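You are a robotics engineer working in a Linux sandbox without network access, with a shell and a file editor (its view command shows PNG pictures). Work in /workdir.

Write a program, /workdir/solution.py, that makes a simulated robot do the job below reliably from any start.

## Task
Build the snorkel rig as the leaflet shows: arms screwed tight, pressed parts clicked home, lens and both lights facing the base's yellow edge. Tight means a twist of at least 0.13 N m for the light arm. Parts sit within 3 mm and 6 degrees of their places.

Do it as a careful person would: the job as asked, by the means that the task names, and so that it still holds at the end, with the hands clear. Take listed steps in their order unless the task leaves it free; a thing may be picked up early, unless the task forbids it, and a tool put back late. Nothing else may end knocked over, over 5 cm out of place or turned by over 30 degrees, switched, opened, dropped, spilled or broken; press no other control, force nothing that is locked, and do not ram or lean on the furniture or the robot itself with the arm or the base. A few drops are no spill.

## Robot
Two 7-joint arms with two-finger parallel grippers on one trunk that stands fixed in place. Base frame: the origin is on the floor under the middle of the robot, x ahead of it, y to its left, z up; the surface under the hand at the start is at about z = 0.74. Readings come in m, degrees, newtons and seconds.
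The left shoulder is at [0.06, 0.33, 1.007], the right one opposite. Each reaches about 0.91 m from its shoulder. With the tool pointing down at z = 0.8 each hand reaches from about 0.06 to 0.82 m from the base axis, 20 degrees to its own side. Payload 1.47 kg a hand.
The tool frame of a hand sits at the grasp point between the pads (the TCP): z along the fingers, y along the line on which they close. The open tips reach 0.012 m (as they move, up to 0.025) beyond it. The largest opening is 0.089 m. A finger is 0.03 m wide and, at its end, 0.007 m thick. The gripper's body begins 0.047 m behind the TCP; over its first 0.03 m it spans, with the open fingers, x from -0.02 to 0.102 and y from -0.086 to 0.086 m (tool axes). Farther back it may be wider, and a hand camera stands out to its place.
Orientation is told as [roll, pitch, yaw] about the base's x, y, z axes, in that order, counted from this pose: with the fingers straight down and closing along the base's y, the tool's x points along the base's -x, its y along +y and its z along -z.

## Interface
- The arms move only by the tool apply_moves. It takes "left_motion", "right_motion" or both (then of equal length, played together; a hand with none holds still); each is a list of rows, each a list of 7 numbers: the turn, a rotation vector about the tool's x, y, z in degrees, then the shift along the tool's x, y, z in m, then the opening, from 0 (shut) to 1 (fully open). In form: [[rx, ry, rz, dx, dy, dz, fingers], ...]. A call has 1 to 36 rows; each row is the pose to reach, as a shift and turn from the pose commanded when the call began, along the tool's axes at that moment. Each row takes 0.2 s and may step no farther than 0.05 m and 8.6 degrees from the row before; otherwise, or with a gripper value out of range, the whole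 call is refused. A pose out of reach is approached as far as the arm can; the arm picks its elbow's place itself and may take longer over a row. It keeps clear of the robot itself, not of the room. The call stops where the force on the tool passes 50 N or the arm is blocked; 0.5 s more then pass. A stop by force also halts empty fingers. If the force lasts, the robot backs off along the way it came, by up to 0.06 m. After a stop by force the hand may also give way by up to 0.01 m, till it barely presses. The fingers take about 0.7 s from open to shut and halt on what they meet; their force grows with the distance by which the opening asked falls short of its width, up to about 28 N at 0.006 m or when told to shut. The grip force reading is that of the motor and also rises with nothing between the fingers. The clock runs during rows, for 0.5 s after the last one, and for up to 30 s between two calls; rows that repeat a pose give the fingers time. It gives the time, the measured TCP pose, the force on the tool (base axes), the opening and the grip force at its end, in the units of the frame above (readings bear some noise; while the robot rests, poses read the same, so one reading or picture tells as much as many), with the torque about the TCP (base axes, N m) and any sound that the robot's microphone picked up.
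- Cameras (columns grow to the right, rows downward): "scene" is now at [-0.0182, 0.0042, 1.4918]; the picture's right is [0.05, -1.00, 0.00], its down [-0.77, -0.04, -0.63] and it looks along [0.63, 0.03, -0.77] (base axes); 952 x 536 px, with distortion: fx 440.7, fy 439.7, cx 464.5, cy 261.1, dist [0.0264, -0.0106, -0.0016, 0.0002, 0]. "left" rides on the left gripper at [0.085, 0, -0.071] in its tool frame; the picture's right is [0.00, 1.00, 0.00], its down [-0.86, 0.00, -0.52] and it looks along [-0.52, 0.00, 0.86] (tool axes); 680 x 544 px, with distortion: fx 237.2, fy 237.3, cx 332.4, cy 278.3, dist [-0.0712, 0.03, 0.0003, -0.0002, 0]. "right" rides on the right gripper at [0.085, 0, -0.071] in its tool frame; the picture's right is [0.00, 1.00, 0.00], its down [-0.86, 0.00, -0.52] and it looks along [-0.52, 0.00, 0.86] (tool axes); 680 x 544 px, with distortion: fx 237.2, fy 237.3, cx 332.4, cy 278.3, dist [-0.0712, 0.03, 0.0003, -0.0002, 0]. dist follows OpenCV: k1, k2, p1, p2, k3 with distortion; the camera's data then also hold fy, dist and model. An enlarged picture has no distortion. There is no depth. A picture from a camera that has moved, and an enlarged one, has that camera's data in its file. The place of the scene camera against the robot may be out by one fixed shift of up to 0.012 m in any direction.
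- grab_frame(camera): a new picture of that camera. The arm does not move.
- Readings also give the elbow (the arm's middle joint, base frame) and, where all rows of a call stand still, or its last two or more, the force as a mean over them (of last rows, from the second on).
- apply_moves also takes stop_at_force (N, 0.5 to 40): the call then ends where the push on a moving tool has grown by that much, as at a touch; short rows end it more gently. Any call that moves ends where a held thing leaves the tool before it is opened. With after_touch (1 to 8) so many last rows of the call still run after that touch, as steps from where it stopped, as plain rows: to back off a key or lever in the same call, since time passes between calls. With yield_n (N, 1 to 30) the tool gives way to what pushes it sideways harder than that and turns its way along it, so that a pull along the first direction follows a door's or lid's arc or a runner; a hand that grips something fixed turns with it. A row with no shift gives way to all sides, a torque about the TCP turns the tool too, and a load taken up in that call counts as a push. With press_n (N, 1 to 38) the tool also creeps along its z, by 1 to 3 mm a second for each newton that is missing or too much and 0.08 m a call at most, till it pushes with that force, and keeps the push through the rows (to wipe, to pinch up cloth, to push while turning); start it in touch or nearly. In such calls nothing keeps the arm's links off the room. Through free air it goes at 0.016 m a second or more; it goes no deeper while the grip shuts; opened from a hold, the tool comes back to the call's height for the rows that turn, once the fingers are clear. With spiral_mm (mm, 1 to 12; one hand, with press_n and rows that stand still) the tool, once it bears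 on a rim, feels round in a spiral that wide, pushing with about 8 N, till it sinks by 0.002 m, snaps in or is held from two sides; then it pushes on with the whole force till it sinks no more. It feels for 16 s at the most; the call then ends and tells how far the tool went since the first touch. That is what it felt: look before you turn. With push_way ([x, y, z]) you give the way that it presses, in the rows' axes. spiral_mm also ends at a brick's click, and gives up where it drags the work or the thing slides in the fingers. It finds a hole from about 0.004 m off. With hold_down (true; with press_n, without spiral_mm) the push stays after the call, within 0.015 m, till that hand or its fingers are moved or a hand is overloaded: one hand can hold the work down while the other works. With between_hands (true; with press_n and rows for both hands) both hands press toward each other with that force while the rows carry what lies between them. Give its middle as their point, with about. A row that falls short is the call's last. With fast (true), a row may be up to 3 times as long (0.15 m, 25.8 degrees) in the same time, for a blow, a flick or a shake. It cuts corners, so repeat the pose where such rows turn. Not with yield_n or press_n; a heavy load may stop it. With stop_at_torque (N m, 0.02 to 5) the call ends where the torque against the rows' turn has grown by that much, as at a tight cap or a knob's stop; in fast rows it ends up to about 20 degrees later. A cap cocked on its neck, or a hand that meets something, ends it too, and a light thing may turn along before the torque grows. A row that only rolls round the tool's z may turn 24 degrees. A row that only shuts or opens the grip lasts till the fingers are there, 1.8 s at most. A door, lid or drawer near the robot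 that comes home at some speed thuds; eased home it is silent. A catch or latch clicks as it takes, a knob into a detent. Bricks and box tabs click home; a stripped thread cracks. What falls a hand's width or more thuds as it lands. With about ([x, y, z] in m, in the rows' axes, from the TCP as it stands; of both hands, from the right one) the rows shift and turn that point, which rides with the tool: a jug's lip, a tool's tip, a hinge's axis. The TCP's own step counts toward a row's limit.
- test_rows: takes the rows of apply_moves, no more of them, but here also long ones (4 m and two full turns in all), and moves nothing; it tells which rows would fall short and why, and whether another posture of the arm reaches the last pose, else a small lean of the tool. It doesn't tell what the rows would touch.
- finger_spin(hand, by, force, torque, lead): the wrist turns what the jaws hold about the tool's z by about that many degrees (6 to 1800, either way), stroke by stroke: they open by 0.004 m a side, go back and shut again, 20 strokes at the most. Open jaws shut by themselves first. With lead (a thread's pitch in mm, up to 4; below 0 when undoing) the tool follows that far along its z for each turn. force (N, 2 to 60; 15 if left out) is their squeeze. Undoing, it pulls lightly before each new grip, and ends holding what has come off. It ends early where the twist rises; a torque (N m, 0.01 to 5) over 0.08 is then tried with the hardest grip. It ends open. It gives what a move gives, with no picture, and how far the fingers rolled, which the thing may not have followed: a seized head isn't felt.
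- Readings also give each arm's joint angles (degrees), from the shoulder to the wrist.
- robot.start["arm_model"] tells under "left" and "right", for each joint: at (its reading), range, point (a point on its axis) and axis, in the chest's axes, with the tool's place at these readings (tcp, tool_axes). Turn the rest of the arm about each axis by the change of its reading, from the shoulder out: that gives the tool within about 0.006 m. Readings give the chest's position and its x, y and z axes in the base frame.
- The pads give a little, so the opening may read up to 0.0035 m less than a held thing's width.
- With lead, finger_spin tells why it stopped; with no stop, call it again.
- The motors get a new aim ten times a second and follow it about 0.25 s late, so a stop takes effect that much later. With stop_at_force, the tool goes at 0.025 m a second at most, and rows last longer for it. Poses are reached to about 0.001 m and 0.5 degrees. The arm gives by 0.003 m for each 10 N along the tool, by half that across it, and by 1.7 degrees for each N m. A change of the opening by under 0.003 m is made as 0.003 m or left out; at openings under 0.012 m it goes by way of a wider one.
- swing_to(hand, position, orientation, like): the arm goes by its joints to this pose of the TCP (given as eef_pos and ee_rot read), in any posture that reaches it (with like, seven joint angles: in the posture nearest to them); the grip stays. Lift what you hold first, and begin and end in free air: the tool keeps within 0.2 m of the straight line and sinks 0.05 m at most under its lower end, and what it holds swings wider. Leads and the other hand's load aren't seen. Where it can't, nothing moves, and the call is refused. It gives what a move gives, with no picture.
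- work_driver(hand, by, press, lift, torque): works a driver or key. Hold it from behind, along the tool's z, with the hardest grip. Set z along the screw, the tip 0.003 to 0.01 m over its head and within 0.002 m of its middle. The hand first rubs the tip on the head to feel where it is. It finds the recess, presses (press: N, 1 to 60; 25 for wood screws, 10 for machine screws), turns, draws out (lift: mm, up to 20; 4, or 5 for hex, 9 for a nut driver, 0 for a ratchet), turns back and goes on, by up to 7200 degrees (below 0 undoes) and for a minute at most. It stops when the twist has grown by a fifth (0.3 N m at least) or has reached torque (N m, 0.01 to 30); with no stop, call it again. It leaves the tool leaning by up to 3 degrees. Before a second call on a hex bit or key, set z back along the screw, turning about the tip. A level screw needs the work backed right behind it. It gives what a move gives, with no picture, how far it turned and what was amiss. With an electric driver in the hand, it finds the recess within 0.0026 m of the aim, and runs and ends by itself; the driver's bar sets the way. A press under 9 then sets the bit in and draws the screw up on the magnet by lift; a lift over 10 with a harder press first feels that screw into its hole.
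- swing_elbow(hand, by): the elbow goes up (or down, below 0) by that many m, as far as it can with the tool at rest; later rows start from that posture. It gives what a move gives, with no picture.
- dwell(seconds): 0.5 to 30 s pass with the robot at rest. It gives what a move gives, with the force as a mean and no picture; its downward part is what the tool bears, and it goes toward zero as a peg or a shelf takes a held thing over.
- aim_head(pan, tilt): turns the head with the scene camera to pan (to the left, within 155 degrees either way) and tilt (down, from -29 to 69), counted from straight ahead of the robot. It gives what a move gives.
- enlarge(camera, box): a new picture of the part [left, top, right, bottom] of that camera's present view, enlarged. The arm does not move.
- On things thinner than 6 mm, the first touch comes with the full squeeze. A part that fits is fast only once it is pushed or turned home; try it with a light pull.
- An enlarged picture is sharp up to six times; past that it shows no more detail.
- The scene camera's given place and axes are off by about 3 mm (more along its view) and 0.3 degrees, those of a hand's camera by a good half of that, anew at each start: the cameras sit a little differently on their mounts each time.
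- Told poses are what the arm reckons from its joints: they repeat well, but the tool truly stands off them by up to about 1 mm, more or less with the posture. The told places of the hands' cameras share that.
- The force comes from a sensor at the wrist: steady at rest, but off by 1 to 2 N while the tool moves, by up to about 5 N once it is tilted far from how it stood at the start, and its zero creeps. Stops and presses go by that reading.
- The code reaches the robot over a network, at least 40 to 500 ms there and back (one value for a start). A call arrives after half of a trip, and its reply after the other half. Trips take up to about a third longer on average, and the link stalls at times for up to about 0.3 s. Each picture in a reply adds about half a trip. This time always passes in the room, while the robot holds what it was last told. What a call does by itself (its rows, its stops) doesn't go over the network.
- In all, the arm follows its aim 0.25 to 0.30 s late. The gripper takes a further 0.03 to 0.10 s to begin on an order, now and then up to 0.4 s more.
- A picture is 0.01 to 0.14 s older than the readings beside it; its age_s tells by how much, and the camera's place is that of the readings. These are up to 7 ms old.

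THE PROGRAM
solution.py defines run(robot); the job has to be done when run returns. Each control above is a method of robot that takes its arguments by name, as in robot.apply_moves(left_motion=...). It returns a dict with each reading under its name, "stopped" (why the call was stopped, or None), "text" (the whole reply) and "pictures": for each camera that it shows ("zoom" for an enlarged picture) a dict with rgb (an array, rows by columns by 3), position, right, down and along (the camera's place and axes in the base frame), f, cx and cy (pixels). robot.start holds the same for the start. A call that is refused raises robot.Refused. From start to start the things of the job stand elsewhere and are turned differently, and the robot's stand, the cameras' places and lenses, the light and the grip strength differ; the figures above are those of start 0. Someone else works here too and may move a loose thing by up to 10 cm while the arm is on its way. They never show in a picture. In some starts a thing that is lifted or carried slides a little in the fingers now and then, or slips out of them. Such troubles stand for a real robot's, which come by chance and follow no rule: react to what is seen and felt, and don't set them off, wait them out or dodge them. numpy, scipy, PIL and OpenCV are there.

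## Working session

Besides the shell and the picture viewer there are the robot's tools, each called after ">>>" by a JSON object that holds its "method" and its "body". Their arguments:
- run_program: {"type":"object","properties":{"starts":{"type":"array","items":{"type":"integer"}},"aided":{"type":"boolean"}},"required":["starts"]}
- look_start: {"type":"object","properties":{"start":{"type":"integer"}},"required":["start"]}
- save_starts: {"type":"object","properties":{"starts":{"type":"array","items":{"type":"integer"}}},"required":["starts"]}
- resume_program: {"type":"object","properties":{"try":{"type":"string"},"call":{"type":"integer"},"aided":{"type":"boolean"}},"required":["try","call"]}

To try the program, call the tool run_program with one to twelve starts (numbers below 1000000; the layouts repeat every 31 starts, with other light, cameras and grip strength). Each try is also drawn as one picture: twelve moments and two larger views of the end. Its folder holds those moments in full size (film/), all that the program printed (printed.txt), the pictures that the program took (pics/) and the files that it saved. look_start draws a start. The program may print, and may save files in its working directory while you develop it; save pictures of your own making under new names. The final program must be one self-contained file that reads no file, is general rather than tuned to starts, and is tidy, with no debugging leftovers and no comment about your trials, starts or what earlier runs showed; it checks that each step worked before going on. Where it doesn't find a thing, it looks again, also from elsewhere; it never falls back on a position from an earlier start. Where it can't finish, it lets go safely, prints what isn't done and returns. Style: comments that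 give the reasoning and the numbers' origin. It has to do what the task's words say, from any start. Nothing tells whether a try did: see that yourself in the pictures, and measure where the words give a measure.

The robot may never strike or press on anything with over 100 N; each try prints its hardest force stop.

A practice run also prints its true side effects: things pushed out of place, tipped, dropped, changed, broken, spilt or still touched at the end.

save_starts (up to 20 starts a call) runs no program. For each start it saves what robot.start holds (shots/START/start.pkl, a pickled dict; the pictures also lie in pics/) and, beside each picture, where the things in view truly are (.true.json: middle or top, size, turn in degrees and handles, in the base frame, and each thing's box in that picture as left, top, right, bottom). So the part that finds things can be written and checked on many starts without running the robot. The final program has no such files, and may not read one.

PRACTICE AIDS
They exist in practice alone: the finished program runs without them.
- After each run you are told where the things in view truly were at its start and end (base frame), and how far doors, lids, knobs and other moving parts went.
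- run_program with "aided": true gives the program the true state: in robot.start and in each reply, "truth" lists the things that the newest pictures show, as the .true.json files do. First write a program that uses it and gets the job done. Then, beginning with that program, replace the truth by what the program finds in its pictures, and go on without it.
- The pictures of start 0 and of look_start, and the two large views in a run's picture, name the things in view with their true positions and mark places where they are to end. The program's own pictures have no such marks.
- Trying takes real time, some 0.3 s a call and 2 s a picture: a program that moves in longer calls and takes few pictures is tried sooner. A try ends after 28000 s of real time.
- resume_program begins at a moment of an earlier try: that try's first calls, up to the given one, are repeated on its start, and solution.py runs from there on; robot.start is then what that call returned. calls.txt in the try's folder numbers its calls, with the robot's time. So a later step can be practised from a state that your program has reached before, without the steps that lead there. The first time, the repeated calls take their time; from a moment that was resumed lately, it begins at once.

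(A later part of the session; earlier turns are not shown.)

```bash
cd /workdir && cat src/00_head.py src/15_parts.py src/20_fit.py
```

```text
import contextlib
import copy
import functools
import itertools
import re

import cv2
import numpy as np
from scipy.spatial import cKDTree
from scipy.spatial.transform import Rotation
# ----------------------------------------------------------------------------------------------
# The parts of the kit
#
# Sizes are in mm, measured on the kit with the hand cameras. Each part's frame stands on its
# bottom with z up, x along the base and -y toward the yellow edge, as the leaflet has it.
# ----------------------------------------------------------------------------------------------

# Hue and its tolerance (degrees), then the ranges of saturation and value, measured on the kit
# with each camera's colours scaled so that the green table reads TABLE_RGB. The greys have no hue:
# they are told from the table by their tint and from each other mostly by their outlines.
TABLE_RGB = np.array([146.0, 160.0, 140.0])
COLOURS = {
    "orange": (24, 7, (0.80, 1.0), (0.15, 1.0)),
    "wood": (26, 7, (0.45, 0.76), (0.15, 0.8)),
    "red": (4, 11, (0.45, 1.0), (0.15, 1.0)),
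    "yellow": (47, 7, (0.50, 1.0), (0.25, 1.0)),
    "green": (88, 10, (0.38, 1.0), (0.20, 1.0)),
    "teal": (173, 18, (0.38, 1.0), (0.10, 0.8)),
    "blue": (213, 12, (0.45, 1.0), (0.10, 1.0)),
    "purple": (280, 18, (0.27, 1.0), (0.10, 0.9)),
    "black": (0, 180, (0.0, 1.0), (0.0, 0.20)),
    "slate": (0, 180, (0.0, 0.25), (0.08, 0.40)),
    "steel": (0, 180, (0.0, 0.24), (0.2, 1.0)),
    "clear": (0, 180, (0.0, 0.16), (0.28, 0.65)),
    "white": (0, 180, (0.0, 0.17), (0.36, 1.0)),
}
COLOUR_INDEX = {name: i for i, name in enumerate(COLOURS)}


def base_shape(s):
    s.box((-125, 125), (-40, 40), (0, 10), "slate", 1.5).box((-70, 70), (-42, -35.5), (4.7, 10.2), "yellow", 0.3)
    for side in (-1, 1):
        s.rod(5, (10, 100), "steel", (100 * side, 0, 0)).rod(4, (100, 114), "steel", (100 * side, 0, 0), chamfer=1.15)
        s.box((44.2 * side, 47.2 * side), (-20.2, 20.2), (8, 17), "steel", 0.3)
    s.box((-47.2, 47.2), (20.2, 23.2), (8, 17), "steel", 0.3)
    for x in ((-47.2, -32.5), (16.5, 47.2)):
        s.box(x, (-23.2, -20.2), (8, 17), "steel", 0.3)


def housing_shape(s):
    for side in (-1, 1):
        s.box((-43, 43), (19 * side, 15.8 * side), (0, 42), "clear", 0.4)
        s.box((43 * side, 39.8 * side), (-15.8, 15.8), (0, 42), "clear", 0.4)
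        s.box((-8 + 21.4 * side, -8 + 19.2 * side), (-32, -19), (0, 30), "black", 0.3)
        for y in ((-32, -29.6), (-23.6, -19)):
            s.box((-8 + 14.5 * side, -8 + 19.2 * side), y, (0, 30), "black", 0.3)
    s.box((23.85, 26.5), (-15.8, 15.8), (3.2, 40), "clear", 0.4)
    s.box((-39.8, 39.8), (-15.8, 15.8), (0, 3.2), "clear", weight=0)
    s.box((-27.2, 11.2), (-32, -19), (0, 3.2), "black", 0.3)
    s.rod(14.2, (-23.5, -19), None, (-8, 0, 21), axis=1, weight=0.3)


def camera_shape(s):
    s.box((-31, 31), (-12.1, 15), (0, 52), "white", 2.9)
    s.rod(5, (51, 52.4), "red", (18, 1.5, 0)).rod(11.3, (-14.6, -11), "black", (1.5, 0, 20), axis=1)
    s.box((-25, 25), (14, 15.2), (8, 44), "black", weight=0.3)


def cartridge_shape(s):
    s.box((-6, 6), (-14.5, 14.5), (0, 52), "purple", 1.2)


def lid_shape(s):
    s.box((-46.7, 46.7), (-22.7, 22.7), (0, 22.8), "teal", 1.0)
    s.box((-21.5, 21.5), (-11.6, 11.6), (22, 25.7), "black", 0.3)


def filter_shape(s):
    s.box((-17.5, 17.5), (-2.55, 2.55), (0, 35.3), "red", 0.5).box((-10.5, 10.5), (-2.45, 2.45), (34.5, 68), "red", 0.5)


def grip_shape(s):
    s.turned([(0, 0), (13.6, 0), (15, 1.4), (15, 84.6), (5.4, 84.6), (0, 84.6)], "blue")


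def bar_shape(s):
    s.box((-116, 116), (-14, 14), (0, 8), "steel", 0.7).rod(4.9, (8, 17), "steel", chamfer=0.8)
    for x in (-100, 100):
        s.rod(5.9, (7.9, 8.05), None, (x, 0, 0))


def arm_shape(s):
    s.rod(13, (0, 15.5)).rod(7.87, (15.5, 103.1), "black").rod(5, (103.1, 114.2), "steel", chamfer=1.2)


def float_shape(s):
    s.turned([(0, 0), (22, 0), (23, 1), (23, 41), (22, 42), (9.8, 42), (8.6, 40.8), (0, 40.8)], "orange")


def level_shape(s):
    s.rod(13.2, (0, 6.6), "black").rod(13.1, (6.6, 15), "green").rod(13.2, (15, 16.35)).rod(11, (16.3, 16.5), "green")


def light_shape(s):
    barrel = [(0, -30.5), (14.4, -30.5), (16, -29), (16, 28), (13, 31), (0, 31)]
    s.turned(barrel, "yellow", (0, 0, 29), axis=1).rod(16.4, (-29, -16), "black", (0, 0, 29), axis=1)
    s.rod(11, (0, 20), "black")


def stand_shape(s):
    s.box((-35, 35), (-25, 25), (0, 16), "wood", 0.5)


def board_shape(s):
    s.box((-70, 70), (-98, 98), (0, 12), "wood", 1.0)


def rest_shape(s):
    s.box((-59, 59), (-11, 11), (0, 4), "wood")
    for x in (-65, 65):
        s.box((x - 6, x + 6), (-25, 25), (0, 14), "wood", 0.5)


def leaflet_shape(s):
    s.box((-210, 210), (0, 3), (0, 300), "white")


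def tip_reach(width):
    """How far the fingertips stand beyond the TCP at an opening, as felt on the table."""
    return np.interp(width / MM, (30, 45, 60, 75, 89), (24.6, 23.4, 21, 17.2, 12)) * MM


@functools.cache
def finger_shape(opening):
    """Both fingers in the tool frame at an opening in whole mm, as the hand cameras show them on average:
    pad, plate and rib, whose edges are exact, and the links behind them, which only hide things."""
    half, tip = opening / 2, tip_reach(opening * MM) / MM - 1.4

    def build(s):
        for side in (-1, 1):
            s.box((-14.5, 14.8), (side * half, side * (half + 2.6)), (tip - 36, tip + 0.1), None, 0.3)
            s.box((-14.7, 15.3), (side * (half + 2.4), side * (half + 7.6)), (tip - 39, tip - 0.1), None, 0.5)
            s.box((-8, 8.2), (side * (half + 7), side * (half + 13.7)), (tip - 39, tip - 6), None, 0.3)
            s.box((-15, 15), (side * (half + 2), side * (half + 40)), (tip - 70, tip - 32), weight=0)
    return Shape(build, 1.0)


@functools.cache
def gripper_shape(opening):
    """The room that a hand takes up in its tool frame at an opening in whole mm, measured in the head camera.

    All but the fingers is drawn some 5 mm too large, since it is known less well.
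    """
    half, tip = opening / 2, tip_reach(opening * MM) / MM
    elbow, elbow_z = 57 + 0.41 * opening, -33 - 0.33 * opening

    def build(s):
        for side in (-1, 1):
            s.box((-15, 15), (side * half, side * (half + 7.5)), (tip - 39, tip))
            s.box((-8, 8), (side * (half + 7), side * (half + 13.5)), (tip - 55, tip - 8))
            s.box((-15, 15), (side * half, side * (half + 17)), (tip - 58, tip - 37))
            s.box((-12, 12), (side * (half + 15), side * (half + elbow + 15) / 2), (-90, tip - 42))
            s.box((-12, 12), (side * 40, side * elbow), (-100, (tip - 42 + elbow_z) / 2))
        s.box((-30, 30), (-55, 55), (-80, -44)).box((-59, 42), (-55, 55), (-135, -75))
        s.box((68, 114), (-20, 20), (-105, -55)).box((30, 95), (-20, 20), (-128, -85))
        s.rod(60, (-310, -130))
    return Shape(build, 200.0)


X, Y, Z = np.eye(3)
BLOCK_SIDES = (Y, -Y, X, -X, Z)
DEPTHS = np.array([5.5, 8.5, 11.5, 16, 22, 30, 42]) * MM  # how far the tips may pass over a face
HAND_EYE = np.array([0.085, 0, -0.071])  # a hand's camera in its tool frame, by the robot's description


def resting(down):
    """The rotation that lays a part with this direction of its own pointing down."""
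    return Rotation.align_vectors([-UP], [unit(down)])[0].as_matrix()


class Kind:
    """One sort of thing: its shapes, the colour to seek it by, the ways it can lie and be held.

    period is the turn about its z after which it is the same again (0 if round); a tube is also the
    same upside down. usual and fallen name its own directions that may point down as it is laid out,
    and after a fall; it is put down only in a stable way. raised is how high its holder stands it; an
    askew kind seldom lies level; a soft one gives in the jaws; from the blind side its turn can't be told.
    A pinch is a closing axis and the block (x, y, z ranges) between the two faces that the pads
    may press on; on a round part these faces are lines. The first pinch is the best.
    """

    def __init__(self, name, build, colour, count=1, period=360, usual=(-Z,), fallen=(), stable=(), pinches=(),
                 raised=0.0, tube=False, askew=False, soft=False, blind=(0, 0, 0)):
        self.name, self.colour, self.count, self.period = name, colour, count, period
        self.raised, self.askew, self.soft = raised * MM, askew, soft
        self.usual, self.fallen = [resting(d) for d in usual], [resting(d) for d in fallen]
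        self.stable = [resting(d) for d in stable] or self.usual + self.fallen
        self.tumbled = [resting(turn(UP, round_about) @ turn(Y, over) @ -Z) for over in range(22, 90 if tube else 180, 22)
                        for round_about in spaced(0, period, 25 / np.sin(np.radians(over)))]
        self.shape = Shape(build, 2.0 if name != "leaflet" else 8.0)
        self.rough = Shape(build, min(max(3.0, self.shape.radius / MM / 20), 8.0))
        self.cloud = np.vstack([self.rough.hull[::2], self.rough.patches[:, :3]])
        self.spins = [pose(rotation=turn(UP, angle)) for angle in range(0, 360, period or 15)]
        self.alike = self.spins + [pose((0, 0, self.shape.top), turn(X, 180)) @ spin for spin in self.spins if tube]
        self.downs = np.array([-(R @ same[:3, :3])[2] for R in self.stable + self.fallen for same in self.alike])
        self.grasps = [(T, width, firmness, rank + 3 * (unit(carry(T, HAND_EYE) - self.shape.middle) @ blind > 0.85))
                       for rank, pinch in enumerate(pinches) for T, width, firmness in self.grasps_on(*pinch)]

    @staticmethod
    def grasps_on(axis, *block):
        """(tool pose in the part's frame, width, firmness) for every way round to pinch this block.

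        Firmness is the depth of the grip, but far less on a mere stub or off the part's middle, where
        a push would tip it. A stub may also lie near a corner of the pads, which lets a leaning hand
        reach down to it. A plate that lies flat is taken by its edges with those corners, which end
        1.4 mm over the table.
        """
        low, high = np.array(block, float).T * MM
        middle, size = (low + high) / 2, high - low
        face = np.stack(np.meshgrid(*np.linspace(low, high, 25).T), -1).reshape(-1, 3) - middle
        width, stub, plate = size @ axis, size.max() < 0.012, axis[1] == 0 and 0 < size[1] < 6 * MM
        for closing, angle in itertools.product((axis, -axis), range(0, 360, 10)):
            along = turn(closing, angle) @ (Y if axis[2] else -Z)
            across = np.cross(closing, along)
            axes, tips = np.c_[across, closing, along], along * tip_reach(width)
            for aside in (-0.01, 0, 0.01) if stub else (0,):
                covered = face[np.abs(face @ across - aside) < 0.012] @ along
                for depth in DEPTHS[DEPTHS < np.ptp(covered) + 0.012]:
                    tcp = middle + across * aside + along * (covered.min() + depth) - tips
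                    firmness = min(depth, 6 * MM) / 2 if stub else depth / 10 if abs(middle[0]) > 0.02 else depth
                    yield pose(tcp, axes), width, firmness
            if plate and abs(along[1]) > 0.5:
                down = Y * np.sign(along[1])
                corner = 0.015 * across * np.sign(round(across @ down, 3))
                yield pose(middle + down * (size[1] / 2 - 1.4 * MM) - corner - tips, axes), width, 3 * MM

    def nearest_alike(self, T, other):
        """Of the poses that leave the thing as it is at T, the one that is turned least from another."""
        return min((T @ same for same in self.alike), key=lambda P: angle_between(P, other))

    def lying(self, rotation, x, y, floor):
        """Its pose with this rotation and its middle over (x, y), resting on a level floor."""
        lowest = (self.shape.hull @ rotation[2]).min()
        middle = rotation @ self.shape.middle
        return pose((x - middle[0], y - middle[1], floor - lowest), rotation)

    def all_yaws(self, rotations, place, floor, step=None):
        """Poses at a place for these rotations, by default in steps that move its ends by some 5 mm."""
        step = step or np.clip(np.degrees(5 * MM / self.shape.radius), 3, 10)
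        return [self.lying(turn(UP, yaw) @ R, *place[:2], floor) for R in rotations
                for yaw in np.arange(0, max(self.period, 1) if abs(R[2, 2]) > 0.999 else 360, step)]


def round_pinch(radius, z):
    return [(Y, (0, 0), (-radius, radius), z)]


# In the order in which they are sought: plain and large things first, so that the greys are
# looked for only where nothing else explains the picture.
KINDS = {kind.name: kind for kind in (
    Kind("leaflet", leaflet_shape, "white", usual=[turn(X, 30) @ -Z]),
    Kind("base", base_shape, "slate"),
    Kind("float", float_shape, "orange", 4, 0, fallen=[X], pinches=round_pinch(23, (0, 42)), tube=True),
    Kind("grip", grip_shape, "blue", 2, 0, fallen=[X], pinches=round_pinch(14.9, (0, 84.6)), tube=True, soft=True),
    Kind("lid", lid_shape, "teal", 1, 180, fallen=(Z, Y, X),
         pinches=[(Y, (-45, 45), (-22.7, 22.7), (0, 23)), (Z, (-45, 45), (-22, 22), (0, 25))]),
    Kind("cartridge", cartridge_shape, "purple", 1, 180, fallen=(X, Y),
         pinches=[(axis, (-6, 6), (-14.5, 14.5), (0, 52)) for axis in (X, Y)]),
    Kind("level", level_shape, "green", 1, 0, fallen=(X, Z), pinches=round_pinch(13, (0, 17))),
    # A light rests on its barrel and its socket, 80 degrees over, unless it leans on something.
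    Kind("light", light_shape, "yellow", 2, usual=[turn(Y, a) @ -Z for a in (80, -80, 55, -55, 105, -105)],
         fallen=(-Z, Y, -Y), pinches=[(Y, (-9, 9), (-31, 31), (20, 38)), (X, (-16, 16), (-14, 27), (29, 29))],
         stable=(-Z, turn(Y, 80) @ -Z, turn(Y, -80) @ -Z), askew=True, blind=Z),
    Kind("filter", filter_shape, "red", 1, 180, fallen=[Y], raised=6,
         pinches=[(axis, (-10.6, 10.6), (-2.45, 2.45), (38, 68)) for axis in (Y, X)]),
    Kind("board", board_shape, "wood", 1, 180),
    Kind("stand", stand_shape, "wood", 1, 180),
    Kind("rest", rest_shape, "wood", 1, 180),
    Kind("arm", arm_shape, "black", 2, 0, fallen=[turn(Y, -3.4) @ X], raised=12, pinches=round_pinch(7.8, (20, 104))),
    # The bar may lie with one edge on a block of its rest.
    Kind("bar", bar_shape, "steel", 1, 180, usual=(-Z, turn(X, 16) @ -Z), fallen=(Y, turn(Y, 4.4) @ Z), stable=[-Z],
         askew=True, pinches=[(Y, (-15, 15), (-14, 14), (0, 8)), (X, (-4.9, 4.9), (0, 0), (8, 17))]),
    Kind("camera", camera_shape, "white", fallen=BLOCK_SIDES,
         pinches=[(axis, (-31, 31), (-15, 15), (0, 52)) for axis in (Y, X)], stable=(-Z, Y, X, -X)),
    # The filter's holder leaves the housing's front bare only above it and at the cartridge's end.
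    Kind("housing", housing_shape, "clear", fallen=BLOCK_SIDES, stable=(-Z, Y, X, -X),
         pinches=[(Y, (-43, 43), (-19, 19), (31, 42)), (Y, (19, 43), (-19, 19), (0, 42)),
                  (Z, (-43, 43), (-19, 19), (0, 42))]),
)}


class Seat:
    """Where a part belongs on the base (mm), and how it goes there.

    It slides the last travel mm in or on the receiver, an earlier seat's part or else the base, and
    then rests, is pressed or is screwed. The receiver's edges within span mm of the mouths (in the
    part's frame) are what the hand aims by. lean is the hand's lean that costs as much as a limit.
    """

    def __init__(self, name, place, travel, span, receiver=None, fixing=None, lean=18.0, mouths=None):
        self.kind, self.place, self.receiver = KINDS[name], pose(np.array(place) * MM), receiver
        self.travel, self.span, self.fixing, self.lean = travel * MM, span * MM, fixing, lean
        self.mouths = np.array(mouths or [(0, 0, travel)]) * MM
        self.thing = None

    def pose(self, bench):
        """Its pose in the room, by where the receiver actually sits."""
        if self.receiver is None:
            return bench.base.pose @ self.place
        return self.receiver.thing.pose @ inverse(self.receiver.place) @ self.place

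    def zone(self, bench):
        return carry(self.pose(bench), self.mouths), self.span

    def rise(self, bench, T):
        """How far over this seat a part at T is, if it is in line with it by the job's 3 mm and 6 degrees."""
        home = self.pose(bench)
        T = self.kind.nearest_alike(T, home)
        shift = (T - home)[:3, 3]
        turned = angle_between(home, T) if self.kind.period else lean_of(T)
        return shift[2] if np.hypot(*shift[:2]) < 3 * MM and turned < 6 else np.inf


def leaflet_seats():
    """The seats of the leaflet's steps 2 to 10, in its order."""
    posts = (-100, 100)
    housing = Seat("housing", (0, 0, 11), 6, 60, fixing="press")
    bar = Seat("bar", (0, 0, 95.5), 18.5, 25, mouths=[(x, 0, 18.5) for x in posts])
    arms = [Seat("arm", (x, 0, 104), 10, 25, fixing="screw", lean=0.5) for x in posts]
    return [
        housing,
        Seat("cartridge", (33.15, 0, 14.8), 38.5, 35, housing),
        Seat("camera", (-8, 0, 14.8), 38.5, 45, housing),
        Seat("lid", (0, 0, 47.2), 20, 55, housing, "press"),
        Seat("filter", (-8, -26.6, 14.4), 56, 32, housing, mouths=[(0, 0, 27)]),
        *(Seat("grip", (x, 0, 11), 103, 30) for x in posts),
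        bar,
        *arms,
        *(Seat("float", (x, 0, z), 218 - z, 40, arm) for z in (120, 162) for x, arm in zip(posts, arms)),
        Seat("level", (0, 0, 104), 8.5, 30, bar, "press"),
        *(Seat("light", (x, 0, 207.5), 10.7, 20, arm, "press", lean=32) for x, arm in zip(posts, arms)),
    ]
# ----------------------------------------------------------------------------------------------
# Pictures, and fitting a shape's edges to them
# ----------------------------------------------------------------------------------------------

def sample(image, uv):
    """Bilinear values of an image at an (..., 2) array of pixel places."""
    flat = np.asarray(uv, np.float32).reshape(-1, 2)
    n = len(flat)
    padded = np.zeros((max(1, -(-n // 1024)) * 1024, 2), np.float32)
    padded[:n] = flat
    values = cv2.remap(image, padded.reshape(-1, 1024, 2), None, cv2.INTER_LINEAR, borderMode=cv2.BORDER_REPLICATE)
    return values.reshape(len(padded), *image.shape[2:])[:n].reshape(*np.shape(uv)[:-1], *image.shape[2:])


class View:
    """One picture with its camera, at its told pose unless a better one is known."""

    def __init__(self, picture, where=None, blockers=()):
        self.rgb = np.ascontiguousarray(picture["rgb"])
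        self.size = np.array(self.rgb.shape[1::-1])
        axes = np.array([picture["right"], picture["down"], picture["along"]], float).T
        told = pose(picture["position"], Rotation.from_matrix(axes).as_matrix())
        self.focal = np.array([picture["f"], picture.get("fy", picture["f"])], float)
        self.centre = np.array([picture["cx"], picture["cy"]], float)
        self.dist = np.array(picture["dist"], float) if picture.get("dist") is not None else None
        self.place(told if where is None else where, blockers)
        self.smooth = cv2.GaussianBlur(self.rgb.astype(np.float32), (0, 0), 0.8)

    def place(self, where, blockers=()):
        """Sets the camera's pose, and the (shape, pose) pairs that stand in its way."""
        self.pose, self.eye, self.blockers = where, where[:3, 3], list(blockers)
        return self

    def narrowed(self, share):
        """This view for a thing that is squeezed to a share of its width from left and right."""
        view = copy.copy(self)
        view.focal = self.focal * (share, 1)
        return view

    def depth(self, points):
        return (points - self.eye) @ self.pose[:3, 2]

    def project(self, points):
        local = (points - self.eye) @ self.pose[:3, :3]
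        xy = local[..., :2] / np.maximum(local[..., 2:], 1e-3)
        if self.dist is not None:
            k1, k2, p1, p2, k3 = self.dist
            x, y = xy[..., 0], xy[..., 1]
            r2 = x * x + y * y
            k = 1 + r2 * (k1 + np.minimum(r2, 4) * (k2 + r2 * k3))
            xy = np.stack([x * k + 2 * p1 * x * y + p2 * (r2 + 2 * x * x),
                           y * k + p1 * (r2 + 2 * y * y) + 2 * p2 * x * y], -1)
        return xy * self.focal + self.centre

    def on_level(self, uv, z):
        """Where the rays through these pixels meet the level plane at height z."""
        xy = (np.asarray(uv, float).reshape(-1, 2) - self.centre) / self.focal
        if self.dist is not None:
            xy = cv2.undistortPoints(xy[:, None], np.eye(3), self.dist)[:, 0]
        ray = np.c_[xy, np.ones(len(xy))] @ self.pose[:3, :3].T
        return self.eye + ray * ((z - self.eye[2]) / np.minimum(ray[:, 2:], -1e-3))

    def inside(self, uv, margin=2):
        return ((uv > margin) & (uv < self.size - 1 - margin)).all(-1)

    def shows(self, points, others=()):
        """Which points are in the frame and behind neither the hand nor the other things."""
        shown = self.inside(self.project(points)) & (self.depth(points) > 0.02)
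        shown[shown] = ~hidden_by([*self.blockers, *others], points[shown], self.eye)
        return shown

    def metres_per_pixel(self, point):
        return self.depth(point) / self.focal[1]

    def edges_of(self, shape, T, others=(), zone=None):
        """The shape's edge samples in sight: points, tangents, weights and outward ways (base frame).

        With a zone, (centres, radius), only those that lie in it.
        """
        points, along, weight, out = shape.seen_edges(carry(inverse(T), self.eye))
        points, along, out = carry(T, points), along @ T[:3, :3].T, out @ T[:3, :3].T
        # An edge seen end-on is too short in the picture to be measured.
        weight = weight * (1 - (along * unit(self.eye - points)).sum(1) ** 2)
        keep = weight > 0.03
        if zone:
            keep &= np.linalg.norm(points[:, None] - zone[0], axis=2).min(1) < zone[1]
        keep[keep] = self.shows(points[keep], others)
        return points[keep], along[keep], weight[keep], out[keep]

    def measure(self, points, along, reach):
        """Looks across each edge sample, reach metres to either side, for the edge in the picture.

        Gives the way across (base frame), how far along it the edge lies, and how clear it is (0..1).
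        """
        across = unit(np.cross(along, points - self.eye))
        uv = self.project(points)
        tangent = unit(self.project(points + along * 1e-4) - uv)
        normal = np.c_[-tangent[:, 1], tangent[:, 0]]
        gain = ((self.project(points + across * 1e-4) - uv) * normal).sum(1) / 1e-4
        across, gain = across * np.sign(gain)[:, None], np.abs(gain)
        span = max(reach * np.median(gain), 2.0)
        stride = max(1.0, span / 14)
        steps = np.arange(-int(span / stride) - 2, int(span / stride) + 3) * stride
        line = uv[:, None] + steps[None, :, None] * normal[:, None]
        profile = sum(sample(self.smooth, line + k * tangent[:, None]) for k in (-3, -1.5, 0, 1.5, 3)) / 5
        change = (profile[:, 2:] - profile[:, :-2]) * self.inside(line[:, 1:-1], 1)[..., None]
        slope = np.linalg.norm(change, axis=2)
        left, mid, right = slope[:, :-2], slope[:, 1:-1], slope[:, 2:]
        # Contrast is a ratio, so that edges count alike in light and shade; the 20 keeps the grain in black
        # places from passing for edges. 0.05 is above the grain and the soft rim of a shadow.
        contrast = np.linalg.norm(change[:, 1:-1] / (profile[:, 2:-2] + 20), axis=2)
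        clear = np.where((mid >= left) & (mid > right) & (contrast > 0.05), contrast / (contrast + 0.15), 0)
        best = (clear * np.exp(-(steps[2:-2] / span) ** 2)).argmax(1)
        left, mid, right, clear = (a[np.arange(len(best)), best] for a in (left, mid, right, clear))
        offset = steps[2:-2][best] + stride * 0.5 * (left - right) / np.minimum(left - 2 * mid + right, -1e-6)
        return across, np.where(clear > 0, offset / gain, 0), clear


def nudged(T, delta, about):
    """T turned by delta[:3] (a rotation vector) about a point and shifted by delta[3:]."""
    R = Rotation.from_rotvec(delta[:3]).as_matrix()
    return pose(about + R @ (T[:3, 3] - about) + delta[3:], R @ T[:3, :3])


def offset_from(T, prior, about):
    """The delta with which nudged takes prior to T."""
    step = T @ inverse(prior)
    return np.r_[Rotation.from_matrix(step[:3, :3]).as_rotvec(), carry(step, about) - about]


def stiffness(degrees, millimetres, axes=np.eye(3)):
    """What is known beforehand about a pose: its spreads about and along three axes, as a weight matrix."""
    spread = np.r_[np.radians(np.broadcast_to(degrees, 3)), np.broadcast_to(millimetres, 3) * MM]
    frame = np.kron(np.eye(2), axes)
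    return frame @ np.diag(spread ** -2.0) @ frame.T


def edge_rows(view, things, reach, about, others, zone):
    """Least-squares rows for a common small move of some (shape, pose) pairs, from one view."""
    found = [view.edges_of(*thing, [*others, *things[:i], *things[i + 1:]], zone) for i, thing in enumerate(things)]
    points, along, weight, _ = (np.concatenate(column) for column in zip(*found))
    if len(points) < 6:
        return np.zeros((0, 6)), np.zeros(0), np.zeros(0), np.zeros(0)
    across, miss, clear = view.measure(points, along, reach)
    noise = max(0.1 * MM, 0.4 * view.metres_per_pixel(points.mean(0)))
    # Errors along one edge go together, so a view counts as some 40 readings however many samples it has.
    worth = weight * min(1.0, 40 / weight.sum()) / noise ** 2
    return np.c_[np.cross(points - about, across), across], miss, worth, clear


def robust_step(J, miss, worth, reach, known, drift):
    """Least squares with a prior, in which edges that miss by much of the reach soon stop counting."""
    delta = np.zeros(J.shape[1])
    for _ in range(4):
        w = worth / (1 + ((miss - J @ delta) / (0.35 * reach)) ** 2) ** 2
        delta = np.linalg.solve(J.T @ (J * w[:, None]) + known, J.T @ (w * miss) - known @ drift)
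    return delta


def fit(views, things, known, reach=3 * MM, others=(), prior=None, zone=None):
    """Moves the (shape, pose) pairs as one body till their edges lie on those in the views.

    Gives the first one's pose and the share of the edges in sight that were met.
    """
    shape, T = things[0]
    prior = T if prior is None else prior
    riders = [(s, inverse(T) @ P) for s, P in things]
    about = zone[0].mean(0) if zone else carry(prior, shape.middle)
    finest = max(0.5 * MM, 1.5 * min(view.metres_per_pixel(about) for view in views))
    met = 0.0
    for reach in [*np.geomspace(max(reach, finest), finest, 5), finest]:
        rows = [edge_rows(view, [(s, T @ P) for s, P in riders], reach, about, others, zone) for view in views]
        J, miss, worth, clear = (np.concatenate(column) for column in zip(*rows))
        if len(miss) == 0:
            return T, 0.0
        delta = robust_step(J, miss, worth * clear, reach, known, offset_from(T, prior, about))
        T = nudged(T, delta, about)
        met = np.average((clear > 0) * np.exp(-((miss - J @ delta) / (0.7 * finest)) ** 2), weights=worth)
    return T, met


def best_fit(views, things, shifts, known, reach, others=()):
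    """The fit that meets most edges, of those that begin with the things shifted by each of these."""
    return max((fit(views, [(shape, shifted(T, by)) for shape, T in things], known, reach, others) for by in shifts),
               key=lambda result: result[1])
```

```bash
cd /workdir && cat src/25_find.py src/28_bench.py
```

```text
# ----------------------------------------------------------------------------------------------
# Finding things in a picture
# ----------------------------------------------------------------------------------------------

TABLE_Z = 0.74
EDGE_WAYS = 8
RIVALLED = 0.35  # the most that a pixel counts for one thing where a known other would look the same


def soft_range(values, low, high, softness):
    return np.clip(np.minimum(values - low, high - values) / softness + 1, 0, 1)


def level_grid(x, y, step, z=TABLE_Z):
    return np.stack(np.meshgrid(np.arange(*x, step), np.arange(*y, step), [z], indexing="ij"), -1)[:, :, 0]


def table_colour(view):
    """The table's colour in this camera, from the brighter half of what lies in front of the robot."""
    points = level_grid((0.33, 0.75), (-0.45, 0.45), 0.01).reshape(-1, 3)
    rgb = sample(view.rgb, view.project(points[view.shows(points)])).astype(float)
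    rgb = rgb[(rgb[:, 1] > 0.93 * rgb[:, 0]) & (rgb[:, 1] > 1.08 * rgb[:, 2]) & (rgb[:, 1] < 1.2 * rgb[:, 0])]
    return np.median(rgb[rgb[:, 1] >= np.median(rgb[:, 1])], axis=0)


class Finder:
    """Colour and edge maps of one view, and the search for a kind of thing in them."""

    def __init__(self, view, table_rgb, centre, grain=2 * MM):
        """The maps are as coarse as grain at the centre; the edge fit then uses every pixel."""
        self.view = view
        self.scale = min(1.0, view.metres_per_pixel(centre) / grain)
        self.pixel = view.metres_per_pixel(centre) / self.scale
        rgb = cv2.resize(view.rgb, None, fx=self.scale, fy=self.scale, interpolation=cv2.INTER_AREA)
        rgb = cv2.GaussianBlur(rgb * (TABLE_RGB / table_rgb).astype(np.float32), (0, 0), 0.6)
        self.size = np.array(rgb.shape[1::-1])

        # The lamps differ in tint, so the table's own tint is followed from place to place.
        log = np.log(rgb + 6) - np.log(TABLE_RGB + 6).astype(np.float32)
        tint, drift = log - log[..., 1:2], np.zeros(3, np.float32)
        lit = soft_range(log[..., 1], -1.3, 0.35, 0.15)
        for tolerance in (0.09, 0.06, 0.05):
            weight = (lit * np.exp(-(np.linalg.norm(tint - drift, axis=2) / tolerance) ** 2))[..., None]
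            box = (2 * int(0.1 / self.pixel) + 1,) * 2
            drift = cv2.blur(tint * weight, box) / (cv2.blur(weight, box)[..., None] + 0.08)
        self.table = lit * soft_range(np.linalg.norm(tint - drift, axis=2), 0, 0.045, 0.03)

        hue, saturation, value = cv2.split(cv2.cvtColor(np.clip(rgb * np.exp(-drift) / 255, 0, 1), cv2.COLOR_RGB2HSV))
        maps = [soft_range(wrapped(hue - h), -spread, spread, 6) * soft_range(saturation, *s, 0.1)
                * soft_range(value, *v, 0.08) * (1 - self.table) for h, spread, s, v in COLOURS.values()]
        dx, dy = (cv2.Sobel(np.log(rgb + 20), cv2.CV_32F, *way) / 4 for way in ((1, 0), (0, 1)))
        strength = np.sqrt((dx * dx + dy * dy).sum(2)) + 1e-6
        clear = np.clip((strength - 0.06) / 0.15, 0, 1)
        for angle in np.arange(EDGE_WAYS) * np.pi / EDGE_WAYS:
            square = np.linalg.norm(dx * np.cos(angle) + dy * np.sin(angle), axis=2) / strength
            maps.append(cv2.GaussianBlur(clear * square ** 6, (0, 0), 0.8) * 1.2)
        self.maps = np.array(maps, np.float32)

    def place(self, points):
        return (self.view.project(points) + 0.5) * self.scale - 0.5

    def bare(self, points):
        """Which of these points of the table are seen as such."""
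        return (sample(self.table, self.place(points)) > 0.5) & self.view.inside(self.view.project(points))

    def outline(self, things):
        """The pixels that these (shape, pose) pairs cover."""
        mask = np.zeros(self.size[::-1], np.uint8)
        for shape, T in things:
            points = carry(T, shape.rims[:, :3])
            ahead = self.view.depth(points) > 0.02
            uv = np.clip(self.place(points), -3000, 3000).round().astype(np.int32)
            for n in np.unique(shape.rims[ahead, 14]):
                cv2.fillConvexPoly(mask, cv2.convexHull(uv[ahead & (shape.rims[:, 14] == n)]), 1)
        return mask > 0

    def rivals(self, kind, known):
        """The pixels of known things that could be taken for this kind."""
        index, grey = COLOUR_INDEX[kind.colour], COLOURS[kind.colour][1] == 180
        alike = [(shape, T) for shape, T in known if index in shape.colours or shape.top > 0.2
                 or grey and COLOUR_INDEX["wood"] not in shape.colours]
        return self.outline([*alike, *self.view.blockers])

    def seeds(self, kind, rivals, rim):
        """Places on the table round which the kind's colour gathers, the likeliest first."""
        top = np.zeros(self.size[::-1], np.uint8)
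        border = np.vstack([np.linspace(a, b, 40) for a, b in zip(rim, np.roll(rim, 1, 0))])
        border = np.clip(self.place(np.c_[border, np.full(len(border), TABLE_Z)]), -3000, 3000)
        cv2.fillConvexPoly(top, cv2.convexHull(border.astype(np.int32)), 1)
        colour = self.maps[COLOUR_INDEX[kind.colour]] * cv2.erode(top * ~rivals, np.ones((5, 5)))
        density = cv2.GaussianBlur(colour, (0, 0), min(0.3 * kind.shape.radius, 0.04) / self.pixel)
        v, u = np.nonzero((density == cv2.dilate(density, np.ones((15, 15)))) & (density > 0.04))
        uv = (np.c_[u, v][np.argsort(-density[v, u])] + 0.5) / self.scale - 0.5
        places = []
        for place in self.view.on_level(uv, TABLE_Z + kind.shape.middle[2]) if len(uv) else []:
            if all(np.linalg.norm(place - other) > 0.02 for other in places):
                places.append(place)
        return places

    def sweep(self, kind, poses, radius, rivals):
        """Slides each pose over the table by up to radius; gives (score, pose) of each one's best place."""
        maps = np.where(rivals, np.minimum(self.maps, RIVALLED), self.maps)
        step = max(1.5 * self.pixel, radius / 16)
        shifts = level_grid(*[(-step * (radius // step), radius + 1e-6)] * 2, step, 0).reshape(-1, 3)
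        shifts = shifts[np.linalg.norm(shifts, axis=1) <= radius]
        results = []
        for T in poses:
            eye = carry(inverse(T), self.view.eye)
            edge, along, weight, _ = kind.rough.seen_edges(eye)
            skin, colour, facing = kind.rough.seen_skin(eye)
            points = carry(T, np.vstack([skin, edge]))
            uv = self.place(points)
            tangent = self.place(carry(T, edge + along * MM)) - uv[len(skin):]
            way = np.round(np.arctan2(tangent[:, 0], -tangent[:, 1]) * EDGE_WAYS / np.pi).astype(int) % EDGE_WAYS
            layer = np.r_[colour, len(COLOURS) + way]
            weight = weight * np.linalg.norm(tangent, axis=1)
            share = np.r_[0.45 * facing / facing.sum(), 0.55 * weight / weight.sum()]
            # Over so short a slide each sample's place in the picture moves as good as linearly.
            moves = [(self.place(points + way * 0.01) - uv) / 0.01 for way in (X, Y)]
            u, v = (np.clip(uv[:, i] + shifts[:, :1] * moves[0][:, i] + shifts[:, 1:2] * moves[1][:, i] + 0.5,
                            0, self.size[i] - 1).astype(int) for i in (0, 1))
            score = maps[layer, v, u] @ share
            results.append((score.max(), shifted(T, shifts[score.argmax()])))
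        return results

    def colours_at(self, points, colours, rivals=None):
        u, v = np.clip(self.place(points).round().astype(int), 0, self.size - 1).T
        return np.minimum(self.maps[colours, v, u], 1 if rivals is None else np.where(rivals[v, u], RIVALLED, 1))

    def score(self, kind, T, known, rivals=None):
        """How well the picture bears out the kind at this pose (0..1), and how much of it is in sight."""
        skin, colour, facing = kind.rough.seen_skin(carry(inverse(T), self.view.eye))
        skin = carry(T, skin)
        shown = self.view.shows(skin, known)
        points, along, weight, out = self.view.edges_of(kind.shape, T, known)
        if not shown.any() or len(points) < 6:
            return 0.0, 0.0
        # Each colour counts by the root of its area, since the small patches tell a part's front from its back.
        area = np.bincount(colour[shown], facing[shown])[colour[shown]]
        filled = np.average(self.colours_at(skin[shown], colour[shown], rivals), weights=facing[shown] / np.sqrt(area))
        tolerance = max(0.8 * MM, 1.5 * self.view.metres_per_pixel(points[0]))
        _, miss, clear = self.view.measure(points, along, 1.5 * tolerance)
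        met = np.average((clear > 0) * np.exp(-(miss / tolerance) ** 2), weights=weight)
        # A wrong guess inside a larger patch gives itself away by the colour that runs on past its outline.
        beyond = (points + 2.5 * self.pixel * out)[out.any(1)]
        free = ~hidden_by([(kind.shape, T), *known], beyond + 0.2 * unit(beyond - self.view.eye), self.view.eye)
        spill = self.colours_at(beyond[free], COLOUR_INDEX[kind.colour]).sum() / max(len(beyond), 1)
        return np.sqrt(met * filled) * (1 - spill), facing[shown].sum() / facing.sum()

    def rating(self, kind, T, known, rivals=None):
        """The score, marked down where less than half of the thing is in sight."""
        score, in_sight = self.score(kind, T, known, rivals)
        return score * min(1.0, in_sight / 0.5)

    def search(self, kind, poses, radius, rivals):
        """The three best poses near these that differ by 20 degrees or more."""
        picks = []
        for _, T in sorted(self.sweep(kind, poses, radius, rivals), key=first, reverse=True):
            if len(picks) < 3 and all(angle_between(T, other) > 20 for other in picks):
                picks.append(T)
        return picks
# ----------------------------------------------------------------------------------------------
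# What is known of the table and the things on it
# ----------------------------------------------------------------------------------------------

FOUND, SURE = 0.5, 0.65  # scores: a wrong thing or pose stays under the first, a right one mostly passes the second
FURNITURE = ("leaflet", "board", "stand", "rest")
ON_TABLE, ASKEW = stiffness((0.3, 0.3, 5), (6, 6, 0.3)), stiffness(8, (6, 6, 0.3))
CLOSE_FLAT, CLOSE_ASKEW = stiffness((0.3, 0.3, 5), (6, 6, 0.5)), stiffness(8, 7)

# Rounds of a search: the score that counts, how many of the usual, fallen and tumbled ways of lying
# are tried, at how many patches of the thing's colour, and how far round each (in the thing's radii).
FROM_AFAR = ((0.7, 1, 5, 0.6), (0.6, 1, 5, 0.6), (0.6, 2, 5, 0.6), (FOUND, 2, 5, 0.6), (FOUND, 1, 5, 1.0))
FROM_NEAR = ((0.75, 2, 3, 0.9), (FOUND, 3, 2, 0.9))


def lowered(kind, T, eye, floor=TABLE_Z):
    """T slid along the line of sight, which a picture tells least about, till the thing touches a level floor."""
    way = eye - carry(T, kind.shape.middle)
    return shifted(T, way / way[2] * (floor - carry(T, kind.shape.hull)[:, 2].min()))


class Thing:
    """A thing of the kit: loose at a pose, mounted at a seat (a pose on the base), or neither:
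    then it is in a hand or not found."""

    def __init__(self, kind, base=None):
        self.kind, self.base = kind, base
        self.loose = self.seat = None
        self.views = []  # finders of the hands' cameras, since it came to lie where it is
        self.last = None  # where it was when it was lost sight of

    @property
    def pose(self):
        if self.seat is None:
            return self.loose
        return None if self.base.pose is None else self.base.pose @ self.seat

    @property
    def body(self):
        return self.kind.shape, self.pose

    @property
    def middle(self):
        return carry(self.pose, self.kind.shape.middle)

    def lay(self, T, views=()):
        self.loose, self.views = T, list(views)


class Bench:
    def __init__(self):
        self.base = Thing(KINDS["base"])
        self.things = [self.base] + [Thing(kind, self.base) for kind in KINDS.values() if kind.name != "base"
                                     for _ in range(kind.count)]
        self.rim = None
        self.covered = np.zeros((0, 3))  # points of the table that the head doesn't see bare
        self.mistaken = []  # (kind, place) of finds that a close look didn't bear out

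    def all(self, *names):
        return [thing for thing in self.things if thing.kind.name in names]

    def placed(self, *without):
        return [thing for thing in self.things if thing.pose is not None and thing not in without]

    def missing(self):
        return [thing for thing in self.things
                if thing.loose is None and thing.seat is None and thing.kind.name not in FURNITURE]

    def bodies(self, *without):
        return [thing.body for thing in self.placed(*without)]

    def riders(self, thing, T):
        """The mounted parts that come along if this thing is at T: none but for the base."""
        return [(other.kind.shape, T @ other.seat) for other in self.things
                if other.seat is not None and thing is self.base]

    def inland(self, points):
        """How far inside the table's rim each point lies."""
        return np.array([cv2.pointPolygonTest(self.rim, (float(p[0]), float(p[1])), True) for p in points])

    def rested(self, thing, T, eye=None):
        """T set exactly as the thing has to rest there, or None if it may be leaning on something.

        Clear of all else it lies on the table in one of its few ways. Among other things only standing
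        upright is sure: on the table or a holder, or at any height in a seat of the rig.
        """
        kind, floor = thing.kind, TABLE_Z
        points, middle = carry(T, kind.rough.hull), carry(T, kind.shape.middle)
        if all(shape.gap(carry(inverse(P), points)).min() > 8 * MM for shape, P in self.bodies(thing)):
            down = T[:3, :3] @ kind.downs[(kind.downs @ T[2, :3]).argmin()]
            flat = pose(middle, resting(down) @ T[:3, :3]) @ pose(-kind.shape.middle)
            return lowered(kind, flat, middle + UP if eye is None else eye) if down[2] < np.cos(np.radians(160)) else None
        for name, height in (("stand", 6), ("board", 12), ("base", 10)):
            holder, = self.all(name)
            if holder is not thing and holder.pose is not None:
                if holder.kind.shape.gap(carry(inverse(holder.pose), [[*T[:2, 3], TABLE_Z + 5 * MM]])) < 0:
                    floor = max(TABLE_Z + height * MM, T[2, 3] if name == "base" else 0)
        return upright(*T[:2, 3], floor, yaw_of(T)) if lean_of(T) < 3 and abs(T[2, 3] - floor) < 3 * MM else None

    def cloud(self, *without):
        """Points on all that a hand could hit, the wall behind the table included."""
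        ends = self.rim[np.argsort(self.rim[:, 0])[2:]]
        wall = [(*xy, z) for xy in np.linspace(*ends, 40) for z in np.arange(TABLE_Z, 1.3, 0.04)]
        return np.vstack([wall, *(carry(thing.pose, thing.kind.cloud) for thing in self.placed(*without))])

    def free_spots(self, *without, count=6):
        """Places with room to put a part down, seen to be bare, near the robot where both hands get at them."""
        spots = level_grid((0.3, 0.62), (-0.5, 0.5), 0.02).reshape(-1, 3)
        room = np.minimum(cKDTree(self.cloud(*without)[:, :2]).query(spots[:, :2])[0], self.inland(spots))
        unsure = cKDTree(self.covered).query(spots)[0] < 0.05
        merit = np.minimum(room, 0.11) - 0.15 * np.hypot(spots[:, 0] - 0.4, 0.5 * spots[:, 1]) - 0.1 * unsure
        merit[room < 0.05] = -np.inf
        picks = []
        while len(picks) < count and np.isfinite(merit.max()):
            picks.append(spots[merit.argmax()])
            merit[np.linalg.norm(spots - picks[-1], axis=1) < 0.1] = -np.inf
        return picks

    def find_table(self, finder):
        """Takes the table's rim, and the leaflet from the wide patch of table that it hides."""
        grid = level_grid((0.1, 1.25), (-0.85, 0.85), 5 * MM)
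        bare = finder.bare(grid)

        def largest(mask, rows, columns):
            mask = cv2.morphologyEx(mask.astype(np.uint8), cv2.MORPH_OPEN, np.ones((rows, columns), np.uint8))
            _, labels, stats, _ = cv2.connectedComponentsWithStats(mask, connectivity=4)
            return labels == 1 + stats[1:, 4].argmax() if len(stats) > 1 else mask > 0
        self.rim = cv2.boxPoints(cv2.minAreaRect(grid[largest(bare, 5, 5)][:, :2].astype(np.float32)))
        within = (self.inland(grid.reshape(-1, 3)) > 0.02).reshape(bare.shape)
        patch = grid[largest(within & ~bare, 13, 61)]
        if len(patch):
            leaflet, = self.all("leaflet")
            kind, foot = leaflet.kind, patch[patch[:, 0] < patch[:, 0].min() + 0.05]
            T = kind.lying(turn(UP, -90) @ kind.usual[0], foot[:, 0].min() + 0.08, foot[:, 1].mean(), TABLE_Z)
            shifts = level_grid((-0.06, 0.061), (-0.03, 0.031), 0.015, 0).reshape(-1, 3)
            leaflet.lay(best_fit([finder.view], [(kind.shape, T)], shifts, stiffness((1, 1, 5), (20, 20, 1)), 0.012)[0])

    def review(self, finder):
        """Notes where the table is bare; gives the loose things that the view no longer shows at their places."""
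        grid = level_grid((0.24, 0.7), (-0.58, 0.58), 5 * MM)
        self.covered = grid[cv2.dilate(finder.bare(grid).astype(np.uint8), np.ones((2, 2))) == 0]

        def gone(thing):
            others = self.bodies(thing)
            T, _ = fit([finder.view], [thing.body], stiffness(1, 3), 3 * MM, others)
            score, in_sight = finder.score(thing.kind, T, others)
            return in_sight > 0.3 and (score < 0.45 or distance(T, thing.pose) > 0.008)
        return [thing for thing in self.placed(*self.all("leaflet")) if thing.seat is None and gone(thing)]

    def settled(self, kind, T, eye):
        """T slid along the line of sight till the thing rests on the table, the base or a wooden holder."""
        if kind.name in FURNITURE or kind.name == "base" or kind.raised and lean_of(T) < 20:
            return T
        holders = [thing.body for thing in self.all("board", "stand", "rest", "base") if thing.pose is not None]
        for height in range(17):
            T = lowered(kind, T, eye, TABLE_Z + height * MM)
            if all(shape.gap(carry(inverse(P) @ T, kind.rough.hull)).min() > -1.5 * MM for shape, P in holders):
                break
        return T

    def clashes(self, kind, T):
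        """Whether a part at this pose would sit deep inside another. Holders don't count: heights are found later."""
        points, middle = carry(T, kind.rough.patches[:, :3]), carry(T, kind.shape.middle)
        return kind.colour != "wood" and any(
            thing.kind is kind and np.linalg.norm(thing.middle - middle) < 0.02
            or (thing.kind.shape.gap(carry(inverse(thing.pose), points)) < 0).mean() > 0.04
            for thing in self.placed() if thing.kind.colour != "wood")

    def seek(self, finder, things, rounds):
        """Seeks these things anew. The surest finds are taken first, as they explain rival patches away.

        What isn't found stays where it was believed to be: an obstacle, and a place to look at closely.
        """
        believed, tried, eye = [(thing.loose, thing.views) for thing in things], {}, finder.view.eye
        for thing in things:
            thing.lay(None)
        for (least, ways, seeds, width), thing in itertools.product(rounds, things):
            if thing.loose is not None:
                continue
            kind, known, best = thing.kind, self.bodies(), (least, None)
            rivals = finder.rivals(kind, known)
            wrong = [place for other, place in self.mistaken if other is kind and rounds is FROM_AFAR]
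            for way, place in itertools.product(range(ways), finder.seeds(kind, rivals, self.rim)[:seeds]):
                key = (kind.name, way, width, *np.round(place[:2] / 0.01))
                if key not in tried:
                    rotations = (kind.usual, kind.fallen, kind.tumbled)[way]
                    poses = kind.all_yaws(rotations, place, TABLE_Z + kind.raised * (way == 0), 15 * (way == 2))
                    spread = ASKEW if way or kind.askew else ON_TABLE
                    tried[key] = [fit([finder.view], [(kind.shape, self.settled(kind, T, eye))], spread, 5 * MM, known)[0]
                                  for T in finder.search(kind, poses, max(0.02, width * kind.shape.radius), rivals)]
                for T in tried[key]:
                    rating = finder.rating(kind, T, known + self.riders(thing, T), rivals) - 0.03 * way
                    fresh = all(np.linalg.norm(carry(T, kind.shape.middle) - place) > 0.015 for place in wrong)
                    if rating > best[0] and fresh and not self.clashes(kind, T):
                        best = (rating, T)
                if best[0] > 0.8:
                    break
            thing.lay(best[1])
        for thing, (T, views) in zip(things, believed):
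            if thing.loose is None:
                thing.lay(T, views)
            else:
                thing.lay(self.settled(thing.kind, thing.loose, eye))

    def pin_down(self, finder, thing, radius):
        """Takes a loose thing's exact pose from a close view, about radius from where it was; gives its score."""
        kind, before, others = thing.kind, thing.pose, self.bodies(thing)

        def fitted(T, views, spread=CLOSE_ASKEW):
            T, _ = fit([each.view for each in views], [(kind.shape, T)], spread, 5 * MM, others)
            ratings = [each.rating(kind, T, others) for each in views]
            return min(ratings[0], np.mean(ratings)), T, views

        def flat(starts, views):
            poses = [P for P in (self.rested(thing, T, finder.view.eye) for T in starts) if P is not None]
            return max((fitted(P, views, CLOSE_FLAT) for P in poses), key=first, default=(-1, before, []))

        def climbed(starts, views):
            """A free fit can bend to the picture's errors, so it has to be clearly better than a flat one.
            Edges pull only from a few mm away, so it is also begun tipped to each side."""
            level = flat(starts, views)
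            if level[0] > SURE:
                return level
            best = max((fitted(T, views) for T in starts), key=first)
            tip = np.clip(6 * MM / kind.shape.radius, 0.06, 0.2)
            for _ in range(3):
                about = carry(best[1], kind.shape.middle)
                tipped = max((fitted(nudged(best[1], np.r_[way * tip, 0, 0, 0], about), views)
                              for way in (X, -X, Y, -Y)), key=first)
                if tipped[0] < best[0] + 0.01:
                    break
                best = tipped
            level = max(level, flat([best[1]], views), key=first)
            return level if level[0] > best[0] - 0.08 else best

        def nearby():
            poses = kind.all_yaws([before[:3, :3], *(kind.usual if kind.askew else [])], thing.middle,
                                  carry(before, kind.shape.hull)[:, 2].min())
            return [before, *finder.search(kind, poses, radius, finder.rivals(kind, others))]

        def otherwise():
            self.seek(finder, [thing], FROM_NEAR)
            return [thing.pose]

        # Earlier views tell what one alone can't, but count only as long as the thing hasn't moved.
        best = climbed([before], [finder, *thing.views[:2]]) if thing.views else (-1, before, [])
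        views = best[2] if best[0] > FOUND else [finder]
        for starts in (nearby, otherwise):
            if best[0] < SURE:
                found = climbed(starts(), views)
                best = found if found[0] > best[0] + 0.08 else best
        thing.lay(kind.nearest_alike(best[1], before), best[2])
        return best[0]
```

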